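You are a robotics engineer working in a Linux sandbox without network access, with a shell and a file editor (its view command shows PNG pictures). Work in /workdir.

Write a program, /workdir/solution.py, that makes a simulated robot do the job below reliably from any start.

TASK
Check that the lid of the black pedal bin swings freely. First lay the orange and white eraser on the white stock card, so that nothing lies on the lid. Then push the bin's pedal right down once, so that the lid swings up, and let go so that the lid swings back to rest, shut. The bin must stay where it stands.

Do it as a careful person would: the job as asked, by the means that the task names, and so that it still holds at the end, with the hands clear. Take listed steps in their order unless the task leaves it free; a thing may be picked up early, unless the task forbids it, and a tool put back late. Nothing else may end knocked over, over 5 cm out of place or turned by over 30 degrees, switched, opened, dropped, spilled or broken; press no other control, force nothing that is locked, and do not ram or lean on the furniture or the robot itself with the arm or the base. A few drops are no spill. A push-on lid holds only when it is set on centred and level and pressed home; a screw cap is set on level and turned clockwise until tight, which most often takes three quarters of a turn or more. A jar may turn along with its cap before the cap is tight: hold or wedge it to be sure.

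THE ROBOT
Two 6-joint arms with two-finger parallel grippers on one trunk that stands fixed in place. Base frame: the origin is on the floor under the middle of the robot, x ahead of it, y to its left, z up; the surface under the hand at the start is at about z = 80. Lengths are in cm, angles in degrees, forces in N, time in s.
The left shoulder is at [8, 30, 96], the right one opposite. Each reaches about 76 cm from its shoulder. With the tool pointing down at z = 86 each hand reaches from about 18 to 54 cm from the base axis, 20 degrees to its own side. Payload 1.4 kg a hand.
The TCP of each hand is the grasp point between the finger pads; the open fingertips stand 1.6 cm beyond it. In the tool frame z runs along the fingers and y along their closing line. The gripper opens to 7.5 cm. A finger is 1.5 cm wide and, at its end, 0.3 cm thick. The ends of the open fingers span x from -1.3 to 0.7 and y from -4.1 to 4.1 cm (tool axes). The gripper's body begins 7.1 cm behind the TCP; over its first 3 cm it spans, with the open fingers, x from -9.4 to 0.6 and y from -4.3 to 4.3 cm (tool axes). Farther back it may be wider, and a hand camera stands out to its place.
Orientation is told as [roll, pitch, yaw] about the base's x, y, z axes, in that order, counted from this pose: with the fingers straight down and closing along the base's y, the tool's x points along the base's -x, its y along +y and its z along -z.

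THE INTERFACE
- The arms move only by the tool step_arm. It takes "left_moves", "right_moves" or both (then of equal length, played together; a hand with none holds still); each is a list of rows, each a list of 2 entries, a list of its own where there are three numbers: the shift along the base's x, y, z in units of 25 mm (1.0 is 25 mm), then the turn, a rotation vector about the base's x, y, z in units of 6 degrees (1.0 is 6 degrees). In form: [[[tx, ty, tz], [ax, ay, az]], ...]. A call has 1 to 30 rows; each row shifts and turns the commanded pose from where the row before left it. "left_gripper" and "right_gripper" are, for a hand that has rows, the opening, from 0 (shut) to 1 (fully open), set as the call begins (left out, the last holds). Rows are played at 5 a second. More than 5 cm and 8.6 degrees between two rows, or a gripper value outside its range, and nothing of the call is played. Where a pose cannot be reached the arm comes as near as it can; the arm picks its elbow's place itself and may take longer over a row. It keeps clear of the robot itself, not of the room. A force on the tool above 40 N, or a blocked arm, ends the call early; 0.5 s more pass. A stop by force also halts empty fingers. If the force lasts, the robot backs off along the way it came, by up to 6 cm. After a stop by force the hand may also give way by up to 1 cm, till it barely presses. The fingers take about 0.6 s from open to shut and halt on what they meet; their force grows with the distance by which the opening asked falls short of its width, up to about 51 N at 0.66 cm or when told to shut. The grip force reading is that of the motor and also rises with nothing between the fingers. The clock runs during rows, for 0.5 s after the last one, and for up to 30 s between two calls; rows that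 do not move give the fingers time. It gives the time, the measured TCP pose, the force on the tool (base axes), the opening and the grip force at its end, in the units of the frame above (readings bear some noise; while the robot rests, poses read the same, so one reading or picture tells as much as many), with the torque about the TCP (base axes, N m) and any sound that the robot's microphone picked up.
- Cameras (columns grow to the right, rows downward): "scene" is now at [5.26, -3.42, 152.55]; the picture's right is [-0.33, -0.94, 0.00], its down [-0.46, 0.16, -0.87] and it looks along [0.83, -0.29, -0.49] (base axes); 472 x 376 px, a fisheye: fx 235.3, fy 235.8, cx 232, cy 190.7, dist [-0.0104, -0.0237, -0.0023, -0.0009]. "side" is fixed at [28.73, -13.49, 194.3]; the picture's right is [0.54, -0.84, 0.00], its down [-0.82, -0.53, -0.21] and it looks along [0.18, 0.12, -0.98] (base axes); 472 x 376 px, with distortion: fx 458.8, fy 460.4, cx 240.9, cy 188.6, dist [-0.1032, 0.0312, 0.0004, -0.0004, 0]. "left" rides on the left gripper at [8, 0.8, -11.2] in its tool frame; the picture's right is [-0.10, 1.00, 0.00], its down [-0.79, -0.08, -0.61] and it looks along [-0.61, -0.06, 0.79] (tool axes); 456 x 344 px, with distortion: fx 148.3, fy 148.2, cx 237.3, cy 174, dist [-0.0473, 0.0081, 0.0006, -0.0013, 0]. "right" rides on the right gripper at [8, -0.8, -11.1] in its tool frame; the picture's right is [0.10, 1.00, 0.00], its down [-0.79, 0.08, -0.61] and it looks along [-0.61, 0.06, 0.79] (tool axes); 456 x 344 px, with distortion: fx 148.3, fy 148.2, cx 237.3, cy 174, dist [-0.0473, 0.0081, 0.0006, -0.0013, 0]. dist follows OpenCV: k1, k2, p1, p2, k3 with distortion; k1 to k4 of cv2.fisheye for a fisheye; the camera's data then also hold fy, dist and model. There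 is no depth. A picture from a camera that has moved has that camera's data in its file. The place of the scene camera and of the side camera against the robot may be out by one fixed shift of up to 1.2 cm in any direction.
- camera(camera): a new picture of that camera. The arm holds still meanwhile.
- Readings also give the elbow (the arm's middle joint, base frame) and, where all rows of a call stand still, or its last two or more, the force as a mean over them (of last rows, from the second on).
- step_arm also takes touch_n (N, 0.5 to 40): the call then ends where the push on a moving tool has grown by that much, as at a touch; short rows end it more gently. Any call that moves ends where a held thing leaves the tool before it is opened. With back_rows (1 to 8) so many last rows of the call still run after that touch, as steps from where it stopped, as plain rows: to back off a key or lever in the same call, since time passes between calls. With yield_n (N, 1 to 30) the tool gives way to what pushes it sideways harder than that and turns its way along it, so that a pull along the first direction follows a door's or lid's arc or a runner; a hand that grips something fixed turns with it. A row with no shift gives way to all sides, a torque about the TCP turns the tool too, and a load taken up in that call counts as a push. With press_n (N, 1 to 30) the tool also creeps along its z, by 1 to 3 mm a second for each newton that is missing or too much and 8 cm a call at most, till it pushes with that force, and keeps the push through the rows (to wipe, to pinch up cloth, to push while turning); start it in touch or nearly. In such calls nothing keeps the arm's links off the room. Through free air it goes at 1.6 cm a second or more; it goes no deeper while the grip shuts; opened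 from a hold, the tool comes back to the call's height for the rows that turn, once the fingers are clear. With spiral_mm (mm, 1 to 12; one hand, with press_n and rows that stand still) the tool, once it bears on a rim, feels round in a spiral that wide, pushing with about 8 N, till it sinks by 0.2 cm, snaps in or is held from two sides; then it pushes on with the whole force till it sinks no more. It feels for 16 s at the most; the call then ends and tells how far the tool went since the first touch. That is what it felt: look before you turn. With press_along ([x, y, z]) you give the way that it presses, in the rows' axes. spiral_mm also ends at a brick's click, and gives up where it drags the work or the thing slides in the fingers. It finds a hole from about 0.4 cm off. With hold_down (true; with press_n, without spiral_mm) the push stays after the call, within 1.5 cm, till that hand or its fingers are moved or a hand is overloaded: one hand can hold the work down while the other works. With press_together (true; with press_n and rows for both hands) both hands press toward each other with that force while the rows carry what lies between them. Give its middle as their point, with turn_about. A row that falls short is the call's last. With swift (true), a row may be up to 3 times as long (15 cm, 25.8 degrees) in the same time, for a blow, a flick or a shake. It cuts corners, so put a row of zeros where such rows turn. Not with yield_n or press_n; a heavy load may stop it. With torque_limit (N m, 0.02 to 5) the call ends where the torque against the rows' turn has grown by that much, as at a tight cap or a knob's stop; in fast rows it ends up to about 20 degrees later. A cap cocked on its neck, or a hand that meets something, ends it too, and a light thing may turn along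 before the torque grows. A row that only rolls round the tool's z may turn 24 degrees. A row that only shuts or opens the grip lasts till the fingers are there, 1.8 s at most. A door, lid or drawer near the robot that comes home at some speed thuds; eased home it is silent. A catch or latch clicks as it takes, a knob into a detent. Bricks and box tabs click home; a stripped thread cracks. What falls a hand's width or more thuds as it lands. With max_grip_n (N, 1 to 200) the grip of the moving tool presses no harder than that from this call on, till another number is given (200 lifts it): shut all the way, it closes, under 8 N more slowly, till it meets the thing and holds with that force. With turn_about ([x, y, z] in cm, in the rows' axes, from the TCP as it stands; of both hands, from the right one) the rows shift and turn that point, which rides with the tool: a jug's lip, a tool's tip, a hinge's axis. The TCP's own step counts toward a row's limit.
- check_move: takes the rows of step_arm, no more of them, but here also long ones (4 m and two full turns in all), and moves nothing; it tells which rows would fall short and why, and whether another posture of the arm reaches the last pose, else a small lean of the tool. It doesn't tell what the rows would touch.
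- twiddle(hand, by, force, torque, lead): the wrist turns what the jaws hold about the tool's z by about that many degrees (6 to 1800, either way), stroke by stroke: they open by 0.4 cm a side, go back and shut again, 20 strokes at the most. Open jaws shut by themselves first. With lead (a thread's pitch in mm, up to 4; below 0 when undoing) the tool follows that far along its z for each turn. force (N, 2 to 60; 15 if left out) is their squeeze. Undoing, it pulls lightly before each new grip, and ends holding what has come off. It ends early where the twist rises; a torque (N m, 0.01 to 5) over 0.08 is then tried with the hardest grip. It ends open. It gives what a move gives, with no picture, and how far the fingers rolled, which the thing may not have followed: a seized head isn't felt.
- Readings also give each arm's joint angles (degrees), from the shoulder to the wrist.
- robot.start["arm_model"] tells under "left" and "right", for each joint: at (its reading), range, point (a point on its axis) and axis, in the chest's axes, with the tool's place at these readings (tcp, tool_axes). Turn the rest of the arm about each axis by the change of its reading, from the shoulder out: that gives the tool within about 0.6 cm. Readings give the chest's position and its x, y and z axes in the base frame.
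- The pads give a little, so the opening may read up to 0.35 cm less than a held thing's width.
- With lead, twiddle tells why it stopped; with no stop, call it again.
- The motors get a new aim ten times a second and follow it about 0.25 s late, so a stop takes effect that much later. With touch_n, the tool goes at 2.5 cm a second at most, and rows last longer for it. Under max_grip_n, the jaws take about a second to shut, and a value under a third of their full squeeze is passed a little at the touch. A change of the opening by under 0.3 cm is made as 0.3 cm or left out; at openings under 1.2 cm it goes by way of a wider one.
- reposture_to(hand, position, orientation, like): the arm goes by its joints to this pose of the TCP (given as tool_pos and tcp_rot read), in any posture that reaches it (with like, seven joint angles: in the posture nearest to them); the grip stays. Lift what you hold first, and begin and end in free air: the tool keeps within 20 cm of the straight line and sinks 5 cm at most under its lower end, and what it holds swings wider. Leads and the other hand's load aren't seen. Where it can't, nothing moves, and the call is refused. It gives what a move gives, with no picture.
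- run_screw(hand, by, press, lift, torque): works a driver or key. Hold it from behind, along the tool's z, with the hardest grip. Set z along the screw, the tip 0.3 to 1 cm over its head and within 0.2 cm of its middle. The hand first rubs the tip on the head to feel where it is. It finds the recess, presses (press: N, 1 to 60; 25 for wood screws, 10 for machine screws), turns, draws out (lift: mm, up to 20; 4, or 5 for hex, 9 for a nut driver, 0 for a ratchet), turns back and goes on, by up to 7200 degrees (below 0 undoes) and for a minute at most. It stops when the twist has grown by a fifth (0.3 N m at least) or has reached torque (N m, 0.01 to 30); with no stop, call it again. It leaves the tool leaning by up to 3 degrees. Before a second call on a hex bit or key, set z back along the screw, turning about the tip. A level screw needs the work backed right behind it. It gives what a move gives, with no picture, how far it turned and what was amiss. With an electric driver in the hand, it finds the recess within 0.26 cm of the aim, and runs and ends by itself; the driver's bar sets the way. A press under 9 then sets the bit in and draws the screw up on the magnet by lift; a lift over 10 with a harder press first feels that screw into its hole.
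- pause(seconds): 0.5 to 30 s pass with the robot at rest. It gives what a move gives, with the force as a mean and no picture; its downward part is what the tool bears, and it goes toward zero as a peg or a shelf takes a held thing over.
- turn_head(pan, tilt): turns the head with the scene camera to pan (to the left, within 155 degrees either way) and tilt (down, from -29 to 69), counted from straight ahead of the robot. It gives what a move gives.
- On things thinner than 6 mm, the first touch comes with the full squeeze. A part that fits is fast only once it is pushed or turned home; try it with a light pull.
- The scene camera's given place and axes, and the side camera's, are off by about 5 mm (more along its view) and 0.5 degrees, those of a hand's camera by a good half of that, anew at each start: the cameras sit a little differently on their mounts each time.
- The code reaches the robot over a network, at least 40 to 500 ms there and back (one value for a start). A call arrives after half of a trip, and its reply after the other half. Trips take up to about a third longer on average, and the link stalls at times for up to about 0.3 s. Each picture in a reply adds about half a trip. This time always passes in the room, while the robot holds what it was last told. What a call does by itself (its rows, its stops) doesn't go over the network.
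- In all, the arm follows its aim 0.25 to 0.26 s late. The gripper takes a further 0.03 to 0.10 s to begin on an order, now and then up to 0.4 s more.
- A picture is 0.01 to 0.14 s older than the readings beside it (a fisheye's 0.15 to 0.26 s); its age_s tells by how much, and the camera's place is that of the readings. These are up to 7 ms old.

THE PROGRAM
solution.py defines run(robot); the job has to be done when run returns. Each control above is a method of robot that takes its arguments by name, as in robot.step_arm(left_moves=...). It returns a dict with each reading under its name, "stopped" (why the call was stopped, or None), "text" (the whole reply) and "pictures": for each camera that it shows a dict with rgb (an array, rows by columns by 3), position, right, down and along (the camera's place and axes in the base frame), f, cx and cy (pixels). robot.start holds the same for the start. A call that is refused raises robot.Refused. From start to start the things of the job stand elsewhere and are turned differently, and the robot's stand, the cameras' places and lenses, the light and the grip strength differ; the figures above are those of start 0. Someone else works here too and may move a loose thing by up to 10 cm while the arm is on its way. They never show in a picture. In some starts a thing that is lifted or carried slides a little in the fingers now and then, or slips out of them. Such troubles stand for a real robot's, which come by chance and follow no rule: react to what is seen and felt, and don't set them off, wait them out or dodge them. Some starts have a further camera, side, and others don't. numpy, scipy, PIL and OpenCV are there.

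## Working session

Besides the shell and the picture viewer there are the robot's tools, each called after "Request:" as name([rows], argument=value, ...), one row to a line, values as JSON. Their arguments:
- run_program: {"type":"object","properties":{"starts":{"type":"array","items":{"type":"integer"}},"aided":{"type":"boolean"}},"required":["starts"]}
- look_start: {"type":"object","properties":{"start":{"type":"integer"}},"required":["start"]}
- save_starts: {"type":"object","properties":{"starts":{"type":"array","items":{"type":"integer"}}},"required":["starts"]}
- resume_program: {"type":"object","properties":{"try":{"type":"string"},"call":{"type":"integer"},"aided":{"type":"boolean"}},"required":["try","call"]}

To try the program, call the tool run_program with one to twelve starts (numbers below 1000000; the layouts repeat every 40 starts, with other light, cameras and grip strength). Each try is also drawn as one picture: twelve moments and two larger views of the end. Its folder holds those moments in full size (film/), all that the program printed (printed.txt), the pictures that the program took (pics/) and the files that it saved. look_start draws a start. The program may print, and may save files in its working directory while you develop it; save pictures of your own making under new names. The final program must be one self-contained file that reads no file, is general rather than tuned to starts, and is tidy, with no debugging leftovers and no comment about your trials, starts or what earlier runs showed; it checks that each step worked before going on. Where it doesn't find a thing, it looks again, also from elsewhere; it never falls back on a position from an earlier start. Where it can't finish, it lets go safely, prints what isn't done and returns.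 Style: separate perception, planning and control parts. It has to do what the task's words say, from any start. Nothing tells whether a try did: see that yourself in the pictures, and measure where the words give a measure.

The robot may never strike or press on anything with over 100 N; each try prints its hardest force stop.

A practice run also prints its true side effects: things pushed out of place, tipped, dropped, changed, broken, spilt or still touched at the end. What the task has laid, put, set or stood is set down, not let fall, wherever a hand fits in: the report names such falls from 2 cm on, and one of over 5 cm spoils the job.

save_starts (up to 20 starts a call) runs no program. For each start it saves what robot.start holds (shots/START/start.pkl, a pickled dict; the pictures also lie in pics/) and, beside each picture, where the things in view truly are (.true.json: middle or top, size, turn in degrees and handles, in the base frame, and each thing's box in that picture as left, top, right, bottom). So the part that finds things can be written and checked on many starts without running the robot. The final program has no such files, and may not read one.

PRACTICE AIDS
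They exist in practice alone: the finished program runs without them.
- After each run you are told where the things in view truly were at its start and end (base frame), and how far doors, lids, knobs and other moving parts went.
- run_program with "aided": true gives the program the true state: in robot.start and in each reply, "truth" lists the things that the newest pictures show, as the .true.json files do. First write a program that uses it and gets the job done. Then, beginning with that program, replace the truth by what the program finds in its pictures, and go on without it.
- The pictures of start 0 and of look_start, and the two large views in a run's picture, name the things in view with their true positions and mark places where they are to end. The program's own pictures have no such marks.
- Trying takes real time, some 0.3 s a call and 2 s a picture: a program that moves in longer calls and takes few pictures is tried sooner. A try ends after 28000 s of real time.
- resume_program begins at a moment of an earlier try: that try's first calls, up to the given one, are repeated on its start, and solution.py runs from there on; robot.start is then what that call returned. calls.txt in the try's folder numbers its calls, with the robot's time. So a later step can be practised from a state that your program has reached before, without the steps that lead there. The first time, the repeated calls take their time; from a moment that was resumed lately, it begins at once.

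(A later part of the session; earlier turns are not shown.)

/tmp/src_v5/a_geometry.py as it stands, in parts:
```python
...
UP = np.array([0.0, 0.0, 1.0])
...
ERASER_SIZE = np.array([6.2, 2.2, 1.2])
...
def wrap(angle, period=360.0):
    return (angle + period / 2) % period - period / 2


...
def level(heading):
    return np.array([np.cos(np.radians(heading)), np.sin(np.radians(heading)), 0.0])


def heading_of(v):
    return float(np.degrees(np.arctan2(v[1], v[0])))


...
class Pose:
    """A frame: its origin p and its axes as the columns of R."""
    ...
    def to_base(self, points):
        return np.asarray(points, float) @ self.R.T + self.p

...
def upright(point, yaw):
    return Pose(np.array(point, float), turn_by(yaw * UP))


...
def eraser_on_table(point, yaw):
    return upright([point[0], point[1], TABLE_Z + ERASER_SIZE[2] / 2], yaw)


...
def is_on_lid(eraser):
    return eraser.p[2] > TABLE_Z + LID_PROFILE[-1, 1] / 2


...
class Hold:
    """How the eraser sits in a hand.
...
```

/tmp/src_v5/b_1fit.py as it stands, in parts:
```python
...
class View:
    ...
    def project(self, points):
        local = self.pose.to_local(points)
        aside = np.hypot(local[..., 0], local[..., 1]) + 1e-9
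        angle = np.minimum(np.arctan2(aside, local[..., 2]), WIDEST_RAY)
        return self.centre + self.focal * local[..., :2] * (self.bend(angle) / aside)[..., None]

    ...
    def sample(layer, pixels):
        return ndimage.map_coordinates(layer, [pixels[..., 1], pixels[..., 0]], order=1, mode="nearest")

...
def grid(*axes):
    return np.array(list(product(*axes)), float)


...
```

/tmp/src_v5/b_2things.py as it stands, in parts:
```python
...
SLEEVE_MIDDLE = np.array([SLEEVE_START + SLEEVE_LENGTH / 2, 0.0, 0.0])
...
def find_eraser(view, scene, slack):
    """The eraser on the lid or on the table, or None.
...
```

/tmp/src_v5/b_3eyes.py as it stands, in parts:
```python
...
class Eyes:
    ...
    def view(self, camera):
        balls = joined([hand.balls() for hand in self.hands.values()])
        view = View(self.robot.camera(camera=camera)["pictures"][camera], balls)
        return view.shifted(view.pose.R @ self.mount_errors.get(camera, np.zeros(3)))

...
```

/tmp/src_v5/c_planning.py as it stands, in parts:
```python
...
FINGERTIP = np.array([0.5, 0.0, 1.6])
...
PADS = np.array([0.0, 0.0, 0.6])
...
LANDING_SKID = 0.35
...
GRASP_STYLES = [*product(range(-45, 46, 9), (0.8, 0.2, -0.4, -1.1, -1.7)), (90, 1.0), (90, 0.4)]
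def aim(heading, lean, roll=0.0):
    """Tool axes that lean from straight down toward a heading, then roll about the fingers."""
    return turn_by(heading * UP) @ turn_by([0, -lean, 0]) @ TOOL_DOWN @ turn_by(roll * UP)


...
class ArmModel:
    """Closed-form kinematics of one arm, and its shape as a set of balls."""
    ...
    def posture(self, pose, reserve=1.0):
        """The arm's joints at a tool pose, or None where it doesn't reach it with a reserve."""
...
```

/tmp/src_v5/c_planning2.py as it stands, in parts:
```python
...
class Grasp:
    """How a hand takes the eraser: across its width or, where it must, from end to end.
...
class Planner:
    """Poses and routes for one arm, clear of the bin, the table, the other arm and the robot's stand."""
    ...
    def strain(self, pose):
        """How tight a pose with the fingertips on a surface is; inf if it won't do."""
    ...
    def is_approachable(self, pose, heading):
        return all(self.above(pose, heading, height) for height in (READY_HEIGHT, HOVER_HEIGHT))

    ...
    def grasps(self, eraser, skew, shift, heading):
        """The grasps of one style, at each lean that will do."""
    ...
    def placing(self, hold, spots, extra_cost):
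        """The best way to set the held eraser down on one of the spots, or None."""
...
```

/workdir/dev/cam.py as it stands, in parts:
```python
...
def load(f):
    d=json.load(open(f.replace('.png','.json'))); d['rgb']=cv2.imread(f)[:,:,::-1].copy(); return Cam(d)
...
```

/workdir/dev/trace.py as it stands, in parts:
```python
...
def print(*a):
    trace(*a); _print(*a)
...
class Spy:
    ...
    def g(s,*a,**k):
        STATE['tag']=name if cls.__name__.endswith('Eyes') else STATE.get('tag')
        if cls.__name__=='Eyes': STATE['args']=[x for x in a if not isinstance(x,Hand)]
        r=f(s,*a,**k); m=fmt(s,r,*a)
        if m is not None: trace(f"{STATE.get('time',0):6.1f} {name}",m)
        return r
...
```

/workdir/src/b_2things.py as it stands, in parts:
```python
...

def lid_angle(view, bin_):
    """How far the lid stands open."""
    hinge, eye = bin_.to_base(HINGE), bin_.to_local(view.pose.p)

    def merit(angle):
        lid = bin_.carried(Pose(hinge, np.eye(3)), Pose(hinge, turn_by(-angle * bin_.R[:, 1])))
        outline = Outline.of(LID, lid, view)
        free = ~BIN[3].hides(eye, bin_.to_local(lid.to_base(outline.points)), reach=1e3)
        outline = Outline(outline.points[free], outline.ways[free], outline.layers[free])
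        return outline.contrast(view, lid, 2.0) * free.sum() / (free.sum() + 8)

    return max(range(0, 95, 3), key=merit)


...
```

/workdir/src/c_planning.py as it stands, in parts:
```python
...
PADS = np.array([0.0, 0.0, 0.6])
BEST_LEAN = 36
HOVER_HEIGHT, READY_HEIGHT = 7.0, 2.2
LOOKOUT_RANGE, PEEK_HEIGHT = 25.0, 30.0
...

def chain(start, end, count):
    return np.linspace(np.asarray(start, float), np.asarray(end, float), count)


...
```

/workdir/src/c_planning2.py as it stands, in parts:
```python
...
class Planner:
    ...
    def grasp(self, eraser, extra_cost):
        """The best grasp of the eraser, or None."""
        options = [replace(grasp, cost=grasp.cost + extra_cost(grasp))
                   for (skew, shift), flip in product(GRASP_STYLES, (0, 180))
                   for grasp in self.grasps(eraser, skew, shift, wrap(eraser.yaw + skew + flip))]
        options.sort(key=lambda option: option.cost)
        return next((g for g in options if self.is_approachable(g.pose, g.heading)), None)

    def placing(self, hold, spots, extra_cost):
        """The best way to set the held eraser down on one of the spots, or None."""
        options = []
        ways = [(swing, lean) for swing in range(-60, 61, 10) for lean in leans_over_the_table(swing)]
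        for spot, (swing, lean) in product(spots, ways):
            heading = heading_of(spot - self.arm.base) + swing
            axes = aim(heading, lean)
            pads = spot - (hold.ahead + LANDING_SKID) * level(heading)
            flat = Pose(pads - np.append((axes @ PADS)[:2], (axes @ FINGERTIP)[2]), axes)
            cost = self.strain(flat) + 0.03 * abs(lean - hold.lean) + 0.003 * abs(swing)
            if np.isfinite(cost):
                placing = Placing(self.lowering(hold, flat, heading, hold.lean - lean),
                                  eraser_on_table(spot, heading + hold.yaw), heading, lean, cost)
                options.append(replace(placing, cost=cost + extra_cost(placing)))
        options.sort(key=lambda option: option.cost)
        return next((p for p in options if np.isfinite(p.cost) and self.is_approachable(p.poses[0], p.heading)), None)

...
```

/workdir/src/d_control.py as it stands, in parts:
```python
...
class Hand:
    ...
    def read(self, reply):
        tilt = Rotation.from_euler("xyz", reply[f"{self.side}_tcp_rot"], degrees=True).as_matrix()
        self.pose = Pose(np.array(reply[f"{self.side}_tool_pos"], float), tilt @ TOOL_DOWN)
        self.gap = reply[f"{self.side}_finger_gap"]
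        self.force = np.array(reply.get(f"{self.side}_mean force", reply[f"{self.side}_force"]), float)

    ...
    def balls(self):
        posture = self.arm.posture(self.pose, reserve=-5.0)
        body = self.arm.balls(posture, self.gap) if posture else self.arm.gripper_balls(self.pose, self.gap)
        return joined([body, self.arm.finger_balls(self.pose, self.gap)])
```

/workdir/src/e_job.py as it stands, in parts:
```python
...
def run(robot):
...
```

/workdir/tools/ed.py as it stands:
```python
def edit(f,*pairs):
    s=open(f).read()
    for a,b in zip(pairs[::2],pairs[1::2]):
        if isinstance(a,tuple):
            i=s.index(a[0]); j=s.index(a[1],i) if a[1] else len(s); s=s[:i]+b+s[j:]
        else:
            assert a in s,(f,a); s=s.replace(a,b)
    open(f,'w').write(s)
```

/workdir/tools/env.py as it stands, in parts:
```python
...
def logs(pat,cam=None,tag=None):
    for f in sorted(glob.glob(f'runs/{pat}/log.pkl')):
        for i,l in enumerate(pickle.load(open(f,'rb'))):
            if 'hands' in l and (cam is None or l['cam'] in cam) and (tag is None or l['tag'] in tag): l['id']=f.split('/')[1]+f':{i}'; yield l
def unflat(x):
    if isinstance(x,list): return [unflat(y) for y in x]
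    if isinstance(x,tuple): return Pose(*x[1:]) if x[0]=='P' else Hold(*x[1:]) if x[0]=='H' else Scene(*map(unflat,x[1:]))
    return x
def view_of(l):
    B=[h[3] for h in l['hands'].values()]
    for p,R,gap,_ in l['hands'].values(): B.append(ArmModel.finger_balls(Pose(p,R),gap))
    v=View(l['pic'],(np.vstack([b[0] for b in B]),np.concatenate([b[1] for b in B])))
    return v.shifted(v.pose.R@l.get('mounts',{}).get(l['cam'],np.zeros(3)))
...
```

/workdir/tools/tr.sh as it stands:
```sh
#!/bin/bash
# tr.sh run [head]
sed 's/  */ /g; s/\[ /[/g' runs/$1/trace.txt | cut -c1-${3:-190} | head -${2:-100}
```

```bash
cd /workdir && for r in 021_start54 023_start54 026_start102; do echo $r; tools/tr.sh $r 100 140 | grep -v -E "orange_from|Trying" | grep -B3 -A1 "!! .*left the tool" | cut -c1-140; done; python3 - <<'E'
from PIL import Image, ImageDraw
import glob, numpy as np
from scipy import ndimage
W=Image.new('RGB',(1320,2*330)); 
for r,d in enumerate(('031_start454','032_start454')):
    fs=[f for f in sorted(glob.glob(f'runs/{d}/pics/*.png')) if 'left' in f or 'right' in f]
    n=0
    for f in fs[::-1]:
        a=np.array(Image.open(f).convert('RGB')).astype(float)
        m=(a[...,0]-a[...,1]>35)&(a[...,1]-a[...,2]>25)&(a[...,0]>2.2*a[...,2])
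        m[230:]=0
        l,k=ndimage.label(m)
        if not k: continue
        c=np.bincount(l.ravel())[1:]
        if c.max()<250: continue
        y,x=ndimage.center_of_mass(l==c.argmax()+1)
        W.paste(Image.open(f).crop((int(x)-45,int(y)-45,int(x)+45,int(y)+45)).resize((330,330),Image.LANCZOS),(n*330,r*330))
        ImageDraw.Draw(W).text((n*330,r*330),d+' '+f.split('/')[-1],fill=(255,255,0)); n+=1
        if n==4: break
W.save('view/s.png')
E
```

```text
021_start54
 35.6 grip (0.0, 9) gap 2.18 E[62.2, -11.6, 119.4] y14.0 t4
 38.5 grip (0.0, 25) gap 2.14 E[62.2, -11.6, 119.4] y14.0 t4
 41.0 rise gap 2.14 E[55.9, -13.4, 125.8] y14.0 t4
 !! 44.0 stopped in row 6 (right hand): the held thing left the tool; the commanded pose is now the measured one thud, thud, thud []
 67.2 survey bin [61.9 -9.5 80. ] y-179 card [63.7 11.5 80. ] y67 er None E[0.5, -48.8, 0.6] y151.0 t0 C[62.2, 10.9] y66.0
023_start54
 111.6 grip (0.0, 9) gap 2.18 E[49.9, 23.3, 80.6] y47.0 t2
 114.4 grip (0.0, 25) gap 2.14 E[49.9, 23.3, 80.6] y47.0 t2
 116.7 rise gap 2.14 E[49.5, 23.3, 86.4] y47.0 t1
 !! 119.3 stopped in row 7 (left hand): the held thing left the tool; the commanded pose is now the measured one None []
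 122.3 survey bin [61.7 -9.5 80. ] y-180 card [63.8 11.5 80. ] y67 er [60.5 22.9 80.6] y-126 E[59.0, 22.4, 80.6] y58.0 t0 C[62.2, 10.9] y66.
026_start102
 37.1 straddle_eraser left c1.6 h-28 l83 a0.7 W [58.8 -3. 120.8]
 43.7 grip (0.0, 9) gap 2.15 E[59.9, -2.9, 119.4] y-27.0 t4
 46.3 grip (0.0, 25) gap 2.15 E[59.9, -2.9, 119.4] y-27.0 t4
 !! 49.0 stopped in row 6 (left hand): the held thing left the tool; the commanded pose is now the measured one None []
 54.2 survey bin [60.8 -4.2 80. ] y179 card [49.4 19.4 80. ] y42 er [61.2 -1.6 119.4] y-172 E[59.4, -2.3, 119.4] y9.0 t4 C[48.9, 18.4] y-138
```

View /workdir/view/s.png

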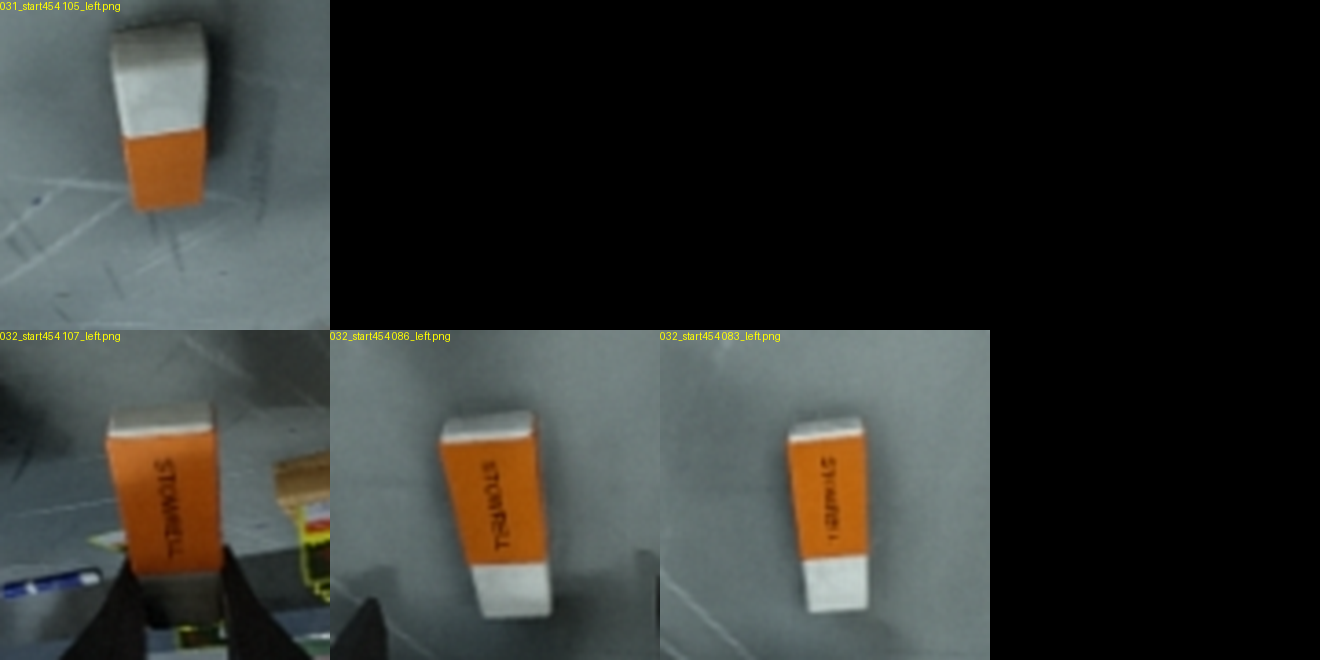

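```bash
cd /workdir && python3 - <<'E'
exec(open('tools/ed.py').read())
import subprocess
def where(s): return subprocess.run(['grep','-lF',s]+__import__('glob').glob('src/*.py'),capture_output=True,text=True).stdout.split()[0]
def ed(old,new): edit(where(old.split('\n')[0]),old,new)
ed('''def lid_angle(view, bin_):
''','''def shows_print(view, eraser):
    """Whether the sleeve's top is less orange along its middle than to both sides. Only its true top is printed."""
    across, along = np.linspace(-1.5, 1.5, 25), np.linspace(-1.1, 1.1, 12)
    points = eraser.to_base(grid(along, across, [ERASER_SIZE[2] / 2]) + SLEEVE_MIDDLE)
    profile = view.sample(view.orange, view.project(points)).reshape(len(along), -1).mean(axis=0)
    sides = np.minimum(np.maximum.accumulate(profile), np.maximum.accumulate(profile[::-1])[::-1])
    return (sides - profile).max() / profile.max()


def lid_angle(view, bin_):
''')
ed('''BEST_LEAN = 36
''','''BEST_LEAN, BACK_LEAN = 36, -32
''')
ed('''def chain(start, end, count):
''','''def standing_on(spot, axes):
    """The tool with its fingertips on the table and its pads over the spot."""
    tip = FINGERTIP * [np.sign(-axes[2, 0]), 1, 1]
    return Pose(spot - np.append((axes @ PADS)[:2], (axes @ tip)[2]), axes)


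def chain(start, end, count):
''')
ed('''        options = [replace(grasp, cost=grasp.cost + extra_cost(grasp))
                   for (skew, shift), flip in product(GRASP_STYLES, (0, 180))
                   for grasp in self.grasps(eraser, skew, shift, wrap(eraser.yaw + skew + flip))]
        options.sort(key=lambda option: option.cost)
        return next((g for g in options if self.is_approachable(g.pose, g.heading)), None)
''','''        options = [grasp for (skew, shift), flip in product(GRASP_STYLES, (0, 180))
                   for grasp in self.grasps(eraser, skew, shift, wrap(eraser.yaw + skew + flip))]
        return self.best_grasp(options, extra_cost)

    def rolling_grasp(self, eraser, extra_cost):
        """A grasp from end to end, leaning back, or None. To lean forward then rolls the eraser to its next face."""
        options = []
        for yaw in (-90, 90):
            heading = wrap(eraser.yaw - yaw)
            pose = standing_on(eraser.p - ERASER_SIZE[2] / 2 * UP, aim(heading, BACK_LEAN))
            cost = self.strain(pose) + 0.01 * abs(wrap(heading - heading_of(eraser.p - self.arm.base)))
            if np.isfinite(cost):
                options.append(Grasp(pose, heading, Hold(self.arm.side, BACK_LEAN + 90, 0.0, yaw), np.zeros(3), cost))
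        return self.best_grasp(options, extra_cost)

    def best_grasp(self, options, extra_cost):
        options = sorted((replace(g, cost=g.cost + extra_cost(g)) for g in options), key=lambda option: option.cost)
        return next((g for g in options if self.is_approachable(g.pose, g.heading)), None)
''')
ed('''            axes = aim(heading, lean)
            pads = spot - (hold.ahead + LANDING_SKID) * level(heading)
            flat = Pose(pads - np.append((axes @ PADS)[:2], (axes @ FINGERTIP)[2]), axes)
''','''            flat = standing_on(spot - (hold.ahead + LANDING_SKID) * level(heading), aim(heading, lean))
''')
E
cat > tools/q3.py <<'E'
exec(open('tools/env.py').read())
R=[]
for pat in ('02[0-9]_*','032_*'):
  for l in logs(pat,('left','right'),('look_at_eraser',)):
    sc=unflat(l['args'])[0]
    if is_on_lid(sc.eraser): continue
    v=view_of(l); e=find_eraser(v,sc,(1.0,2.5))
    if e is None: R.append((np.nan,l['id'],0,0)); continue
    d=v.pose.p-e.p
    R.append((shows_print(v,e),l['id'],np.degrees(np.arccos(d[2]/np.linalg.norm(d))),np.linalg.norm(d)))
R.sort(key=lambda r:np.nan_to_num(r[0],nan=-1))
print(len(R)); print([(round(float(r[0]),2),r[1],round(r[2]),round(r[3])) for r in R[:10]]); print(np.nanpercentile([r[0] for r in R],[10,50,90]))
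E
python3 tools/q3.py; cat > tools/q4.py <<'E'
exec(open('tools/env.py').read())
st=pickle.load(open(sorted(glob.glob('shots/*/start.pkl'))[0],'rb'))
arms={s:ArmModel(st,s) for s in('left','right')}
print(arms['left'].limits.tolist())
for b in ((50,-10),(60,-5),(55,-15)):
  B=upright([*b,80],180); print('bin',b)
  for x,dy in product((43,48),(17,25)):
    row=''
    for s,o in(('left','right'),('right','left')):
        ob=arms[o].balls(arms[o].posture(arms[o].rest),7.5); P=Planner(arms[s],B,ob)
        p=np.array([x,b[1]+dy,80.]); h=heading_of(p-arms[s].base)
        row+=' '+s[0]+':'+''.join('-' if (g:=P.rolling_grasp(eraser_on_table(p,h+a),lambda g:0)) is None else str(min(9,int(g.cost))) for a in range(0,180,15))
        pl=P.placing(Hold(s,58,0,90),[p],lambda q:0 if q.lean>=42 else np.inf); row+=f' {pl and (pl.lean,round(pl.cost,1))}'
    print('  ',x,b[1]+dy,row)
E
python3 tools/q4.py
```

```text
56
[(0.1, '024_start89:8', 28, 20), (0.13, '024_start89:9', 35, 16), (0.14, '021_start48:8', 34, 16), (0.15, '032_start454:21', 25, 20), (0.15, '021_start48:6', 26, 20), (0.16, '020_start12:7', 48, 20), (0.16, '024_start69:9', 42, 22), (0.16, '025_start88:11', 27, 20), (0.17, '025_start68:12', 52, 20), (0.17, '021_start48:7', 53, 22)]
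[0.16 0.26 0.35]
[[-148.0, 173.0], [-88.0, 118.0], [2.0, 175.0], [-88.0, 88.0], [2.0, 178.0], [-118.0, 118.0]]
bin (50, -10)
   43 7  l:011--------1 (42, 0.5) r:-11--------- None
   43 15  l:011-------10 (42, 0.5) r:--2--------- (42, 0.5)
   48 7  l:111--------- (42, 0.5) r:------------ None
   48 15  l:011--------1 (42, 0.5) r:------------ (42, 0.5)
bin (60, -5)
   43 12  l:011-------10 (42, 0.5) r:--1--------- (42, 0.5)
   43 20  l:011-------00 (42, 0.5) r:------------ (42, 0.5)
   48 12  l:011-------1- (42, 0.5) r:------------ (42, 0.5)
   48 20  l:011-------11 (42, 0.5) r:------------ (42, np.float64(1.2))
bin (55, -15)
   43 2  l:011-------11 (42, 0.5) r:111--------- (42, 0.5)
   43 10  l:011-------10 (42, 0.5) r:--1--------- (42, 0.5)
   48 2  l:-11--------- (42, 0.5) r:-11--------- (42, 0.5)
   48 10  l:011-------1- (42, 0.5) r:--2--------- (42, 0.5)
```

```bash
cd /workdir && ls && wc -l src/* && cat tools/build.sh && cat src/e_job.py
```

```text
dev
pics
runs
shots
solution.py
src
start0
tools
view
  179 src/a_geometry.py
  301 src/b_1fit.py
  221 src/b_2things.py
  129 src/b_3eyes.py
  173 src/c_planning.py
  274 src/c_planning2.py
  108 src/d_control.py
  338 src/e_job.py
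 1723 total
#!/bin/bash
# build.sh true|dev|final
cd /workdir
case $1 in
 true) cat src/a_geometry.py dev/true_eyes.py src/c_planning.py src/c_planning2.py src/d_control.py src/e_job.py dev/trace.py;;
 dev) cat src/a_geometry.py src/b_*.py src/c_planning.py src/c_planning2.py src/d_control.py src/e_job.py dev/trace.py;;
 final) cat src/a_geometry.py src/b_*.py src/c_planning.py src/c_planning2.py src/d_control.py src/e_job.py;;
esac > solution.py
python3 -c "import runpy; runpy.run_path('solution.py')"


# ======================================================================================
# The job
# ======================================================================================

ERASER_ROUNDS, SAME_TROUBLE = 14, 4
PEDAL_ROUNDS = 3
PEDAL_BELOW, PEDAL_ABOVE = 3.0, 2.2
RELAY_COST = 0.5
NEAT_OVERHANG, MOST_OVERHANG = 0.3, 1.2
LID_UP, LID_SHUT = 40, 15


class Job:
    def __init__(self, robot):
        self.hands = {side: Hand(robot, side) for side in ("left", "right")}
        self.eyes = Eyes(robot, self.hands)
        self.table_front = min(hand.pose.p[0] for hand in self.hands.values())
        self.scene = None
        self.held = None
        self.laid = None
        self.missed = []
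        self.failed_placings = 0
        self.layings = 0
        self.lid_as_seen = {}

    def planner(self, side, bin_=None, gap=FULL_GAP):
        other = self.hands["left" if side == "right" else "right"]
        return Planner(self.hands[side].arm, bin_ or self.scene.bin, other.balls(), gap)

    def travel(self, hand, goal, bin_=None, opening=None, pace=3.0):
        gap = hand.gap if opening is None else opening * FULL_GAP
        table_front = self.table_front if self.held else -np.inf
        route = goal and self.planner(hand.side, bin_, gap).route(hand.pose, goal, table_front)
        if not route:
            raise Setback(f"the {hand.side} arm finds no clear way")
        hand.move(route, pace, opening=opening)

    def rise(self, hand, bin_=None):
        """Takes the hand up from a surface, at first in the plane of its fingers."""
        planner, heading = self.planner(hand.side, bin_), heading_of(np.cross(hand.pose.R[:, 1], UP))
        poses = [planner.above(hand.pose, heading, height) for height in (READY_HEIGHT, HOVER_HEIGHT)]
        hand.move([pose for pose in poses if pose] or [hand.pose.shifted(4 * (UP - level(heading)))], pace=1.5)

    def withdraw(self):
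        """Takes the empty hands back, clear of the things and out of the head's view of them."""
        for hand in self.hands.values():
            if np.linalg.norm(hand.pose.p - hand.arm.rest.p) < 3 or (self.held and self.held.side == hand.side):
                continue
            if self.scene:
                self.travel(hand, hand.arm.rest)
            else:
                hand.move([hand.pose.shifted(6 * UP), hand.arm.rest])

    def find_things(self):
        """From above first; what doesn't show from there is sought with each hand's camera."""
        self.withdraw()
        scene = self.eyes.survey(self.laid)
        for hand in self.hands.values():
            if not (scene.card and scene.eraser):
                self.travel(hand, self.planner(hand.side, scene.bin).peek(), scene.bin, opening=1.0)
                scene = self.eyes.look_around(hand, scene)
                self.travel(hand, hand.arm.rest, scene.bin)
        if not (scene.card and scene.eraser):
            raise Setback(f"the {'card' if scene.eraser else 'eraser'} isn't to be seen")
        self.scene = scene

    # ---- Laying the eraser on the card

    def lay_eraser(self, overhang=NEAT_OVERHANG):
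        """Moves the eraser till it is seen on the card. For a far card, one arm leaves it for the other."""
        troubles = []
        for _ in range(ERASER_ROUNDS):
            try:
                if self.held is None:
                    self.find_things()
                    if self.is_laid(overhang if self.layings < 2 else MOST_OVERHANG):
                        return
                    self.pick_up(self.choose_grasp())
                if self.held:
                    self.set_down()
            except Setback as setback:
                if self.held and not self.still_holds():
                    self.held = None
                troubles.append(str(setback))
                if troubles.count(troubles[-1]) == SAME_TROUBLE:
                    raise
                print(f"Trying again: {setback}.")
        raise Setback("the eraser isn't seen on the card")

    def is_laid(self, overhang):
        return not is_on_lid(self.scene.eraser) and margin_on_card(self.scene.eraser, self.scene.card) > -overhang

    def still_holds(self):
        return self.hands[self.held.side].gap > ERASER_SIZE[2] - 0.4

    def check_hold(self):
        if not self.still_holds():
            raise Setback("the eraser slipped out of the fingers")

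    def scene_for(self, side):
        """The scene as that arm reckons places, as far as its camera has shown that yet."""
        if is_on_lid(self.scene.eraser) and side in self.lid_as_seen:
            return self.scene.with_bin(self.lid_as_seen[side])
        return self.scene

    def choose_grasp(self):
        def like_missed(grasp):
            return sum(0.4 for miss in self.missed
                       if miss.hold.side == grasp.hold.side and np.linalg.norm(miss.pose.p - grasp.pose.p) < 4
                       and abs(wrap(miss.heading - grasp.heading)) < 20)

        options = []
        for side in self.hands:
            scene = self.scene_for(side)
            grasp = self.planner(side, scene.bin).grasp(scene.eraser, like_missed)
            if grasp:
                placing = self.placing_on_card(grasp.hold)
                relay_cost = 1.0 + RELAY_COST if is_on_lid(scene.eraser) else 10.0
                options.append((grasp.cost + (0.4 * placing.cost if placing else relay_cost), grasp))
        if not options:
            self.lid_as_seen.clear()
            raise Setback("no arm reaches the eraser")
        return min(options, key=lambda option: option[0])[1]

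    def pick_up(self, grasp):
        """Takes the eraser; where there is no safe grasp of it, only turns it for the next round."""
        hand, scene = self.hands[grasp.hold.side], self.scene_for(grasp.hold.side)
        self.missed.append(grasp)
        orange = self.eyes.orange_from_above() if is_on_lid(scene.eraser) else None
        if orange:
            self.travel(hand, self.planner(hand.side, scene.bin).lookout(grasp, self.eyes.head_place), scene.bin, 1.0)
            scene = self.eyes.look_at_lid(hand, self.scene)
            self.eyes.check_unmoved(orange)
            grasp = self.regrasp(hand, scene)
        try:
            for height, leeway in ((HOVER_HEIGHT, 4.0), (READY_HEIGHT, 2.0)):
                for _ in range(3):
                    goal = self.planner(hand.side, scene.bin).above(grasp.pose, grasp.heading, height)
                    self.travel(hand, goal, scene.bin, opening=1.0)
                    scene = self.eyes.look_at_eraser(hand, scene)
                    planned, grasp = grasp, self.regrasp(hand, scene)
                    if (np.linalg.norm(turn_between(planned.pose.R, grasp.pose.R)) < 15
                            and np.linalg.norm(planned.pose.p - grasp.pose.p) < leeway):
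                        break
                else:
                    raise Setback("the looks at the eraser don't agree")
            hand.steer(self.planner(hand.side, scene.bin).above(grasp.pose, grasp.heading, READY_HEIGHT))
            if orange:
                self.eyes.check_unmoved(orange)
            self.straddle_eraser(hand, grasp)
            if grasp.sweep.any():
                hand.sweep(grasp.sweep)
            else:
                self.close_on(hand, grasp.hold)
        finally:
            if np.linalg.norm(hand.pose.p - scene.eraser.p) < HOVER_HEIGHT:
                self.rise(hand, scene.bin)
        if self.held:
            self.check_hold()
            self.missed.pop()

    def regrasp(self, hand, scene):
        """The grasp for the eraser as the hand's camera has just shown it, with little turning of the hand."""
        if is_on_lid(scene.eraser):
            self.lid_as_seen[hand.side] = scene.bin
        grasp = self.planner(hand.side, scene.bin).grasp(
            scene.eraser, lambda other: 0.025 * np.linalg.norm(turn_between(other.pose.R, hand.pose.R)))
        if grasp is None:
            raise Setback(f"the {hand.side} arm doesn't reach the eraser")
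        return grasp

    def straddle_eraser(self, hand, grasp):
        hand.move([hand.corrected(grasp.pose.shifted(1.1 * UP))], pace=0.7)
        if hand.land(grasp.pose.p[2], hand.lag) > (0.9 if is_on_lid(self.scene.eraser) else 1.5):
            raise Setback("the fingers didn't get down beside the eraser")

    def close_on(self, hand, hold):
        """Shuts gently first, and firmly only on what is as wide as the eraser."""
        self.laid = None
        for force in (GENTLE_GRIP, FIRM_GRIP):
            hand.grip(0.0, force)
            gap = hand.gap
            if np.abs(gap + 0.05 - ERASER_SIZE).min() > 0.45 or hold.endwise != (gap > ERASER_SIZE[:2].mean()):
                hand.grip(1.0)
                raise Setback(f"the fingers shut to {gap:.1f} cm, which isn't the eraser")
        self.held = hold

    def placing_on_card(self, hold, like=None):
        def cost(placing):
            margin = margin_on_card(placing.eraser, self.scene.card)
            change = abs(wrap(placing.heading - like.heading)) + abs(placing.lean - like.lean) if like else 0
            off_middle = np.linalg.norm((placing.eraser.p - self.scene.card.p)[:2])
            return 0.8 * shortfall(margin, 1.6) + 0.2 * off_middle + 0.01 * change if margin > 0.3 else np.inf

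        spots = self.scene.card.to_base([[along, 0, 0] for along in (-2.2, 0, 2.2)])
        return self.planner(hold.side).placing(hold, spots, cost)

    def placing_for_relay(self):
        """On a bare part of the table, on the card's side of the bin, where both arms reach."""
        bin_y, card = self.scene.bin.p[1], self.scene.card
        spots = grid(self.table_front + np.array([3, 8]), bin_y + np.sign(card.p[1] - bin_y) * np.array([17, 21, 25]),
                     [TABLE_Z])

        def cost(placing):
            spot = placing.eraser.p
            return 2 * self.eyes.clutter_at(spot) + 0.15 * shortfall(np.linalg.norm(spot - self.scene.bin.p), 25)

        placing = self.planner(self.held.side).placing(self.held, spots, cost)
        if placing is None:
            raise Setback("there is no place for the eraser")
        return placing

    def set_down(self):
        """On the card; on the table where this arm doesn't get it there."""
        hand = self.hands[self.held.side]
        placing = self.placing_on_card(self.held) if self.failed_placings < 2 else None
        self.failed_placings += 1
        for _ in range(3):
            if placing is None:
                break
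            self.carry(hand, placing, HOVER_HEIGHT)
            card = self.scene.card
            self.scene, self.held = self.eyes.look_at_card(hand, self.scene, self.held)
            placing = self.placing_on_card(self.held, like=placing)
            if np.linalg.norm(self.scene.card.p - card.p) < 2.5:
                break
        self.release_on(hand, placing or self.placing_for_relay())
        self.failed_placings = 0
        self.layings += placing is not None

    def carry(self, hand, placing, height):
        self.travel(hand, self.planner(hand.side).above(placing.poses[0], placing.heading, height), pace=2.5)
        self.check_hold()

    def release_on(self, hand, placing):
        """Lowers the eraser in a loose grip, in which it can turn till it lies flat, and lets go of it."""
        if hand.pose.p[2] > placing.poses[0].p[2] + HOVER_HEIGHT + 3:
            self.carry(hand, placing, HOVER_HEIGHT)
        self.carry(hand, placing, READY_HEIGHT + 1)
        try:
            hand.move([hand.corrected(placing.poses[0].shifted(1.6 * UP))], pace=0.7)
            free_lag = max(hand.lag, 0.0)
            hand.nudge(-0.8 * UP)
            self.laid = placing.eraser
            hand.grip(0.0, LOOSE_GRIP)
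            start = hand.aimed.p - placing.poses[0].p
            hand.move([Pose(pose.p + start, hand.aimed.R) for pose in placing.poses[1:]], pace=0.5, rest=0)
            hand.land(placing.poses[-1].p[2], free_lag, touch=1.2, keep=0.1)
            self.held = None
            hand.grip(min(1.0, (hand.gap + 2.4) / FULL_GAP))
        finally:
            self.rise(hand)

    # ---- Working the pedal

    def work_pedal(self):
        """Pushes the pedal right down and lets go. It starts afresh only as long as the pedal hasn't moved."""
        for _ in range(PEDAL_ROUNDS):
            try:
                hand, way_back = self.reach_pedal()
            except Setback as setback:
                print(f"Trying again: {setback}.")
                self.find_things()
                continue
            try:
                travel = hand.press(PEDAL_TRAVEL)
                angle = self.eyes.lid_angle()
            finally:
                hand.move(way_back[:1], pace=0.25)
                hand.move(way_back[1:])
                self.withdraw()
            if angle > LID_UP and travel > PEDAL_TRAVEL - 0.6:
                return
            if angle > LID_SHUT or travel > 1.0:
                raise Setback(f"the pedal went down {travel:.1f} cm and the lid rose {angle} degrees")
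        raise Setback("the pedal didn't move")

    def reach_pedal(self):
        """Sets shut fingertips on the pedal; returns the hand and the poses that it came by.

        The camera tells the pedal's height only roughly, so any touch that is well above the table counts.
        """
        options = [(*press, side) for side in self.hands if (press := self.planner(side).press())]
        if not options:
            raise Setback("no arm reaches the pedal")
        _, pose, side = min(options, key=lambda option: option[0])
        hand, bin_, back = self.hands[side], self.scene.bin, -pose.R[:, 2]
        self.travel(hand, pose.shifted(HOVER_HEIGHT * back - 2 * level(bin_.yaw + 180)), opening=0.0)
        way_back = [hand.aimed]
        try:
            for offset, seen_before in ((3.5 * back, False), (READY_HEIGHT * UP, True)):
                seen = self.eyes.look_at_pedal(hand, bin_, seen_before)
                if seen is None:
                    raise Setback("the hand's camera doesn't make out the pedal")
                axes, bin_ = seen.R @ bin_.R.T @ pose.R, seen
                pose = Pose(pedal_spot(bin_) - axes @ SHUT_TIP, axes)
                hand.steer(pose.shifted(offset))
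            way_back.insert(0, hand.aimed)
            hand.move([hand.corrected(pose.shifted(1.0 * UP))], pace=0.7)
            if not -PEDAL_BELOW < hand.land(pose.p[2], hand.lag, depth=PEDAL_BELOW) < PEDAL_ABOVE:
                raise Setback("the fingers didn't meet the pedal")
        except Setback:
            hand.move(way_back)
            raise
        return hand, way_back

    # ---- The end

    def check_end(self):
        if self.eyes.lid_angle() > LID_SHUT:
            raise Setback("the lid didn't swing shut")
        self.lay_eraser(MOST_OVERHANG)

    def let_go(self):
        """Sets down what is held and takes the hands clear."""
        if self.held:
            self.release_on(self.hands[self.held.side], self.placing_for_relay())
        self.withdraw()


def run(robot):
    job = Job(robot)
    steps = [("lay the eraser on the card", job.lay_eraser),
             ("push the pedal right down and let go", job.work_pedal),
             ("see the lid shut and the eraser in place", job.check_end)]
    for number, (_, step) in enumerate(steps):
        try:
            step()
        except (Setback, robot.Refused) as trouble:
            print(f"Not done: {'; '.join(name for name, _ in steps[number:])} ({trouble}).")
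            try:
                job.let_go()
            except (Setback, robot.Refused) as further:
                print(f"The hands aren't clear: {further}.")
            return
    print("Done: the eraser lies on the card, and the lid swung up and fell shut again.")
```

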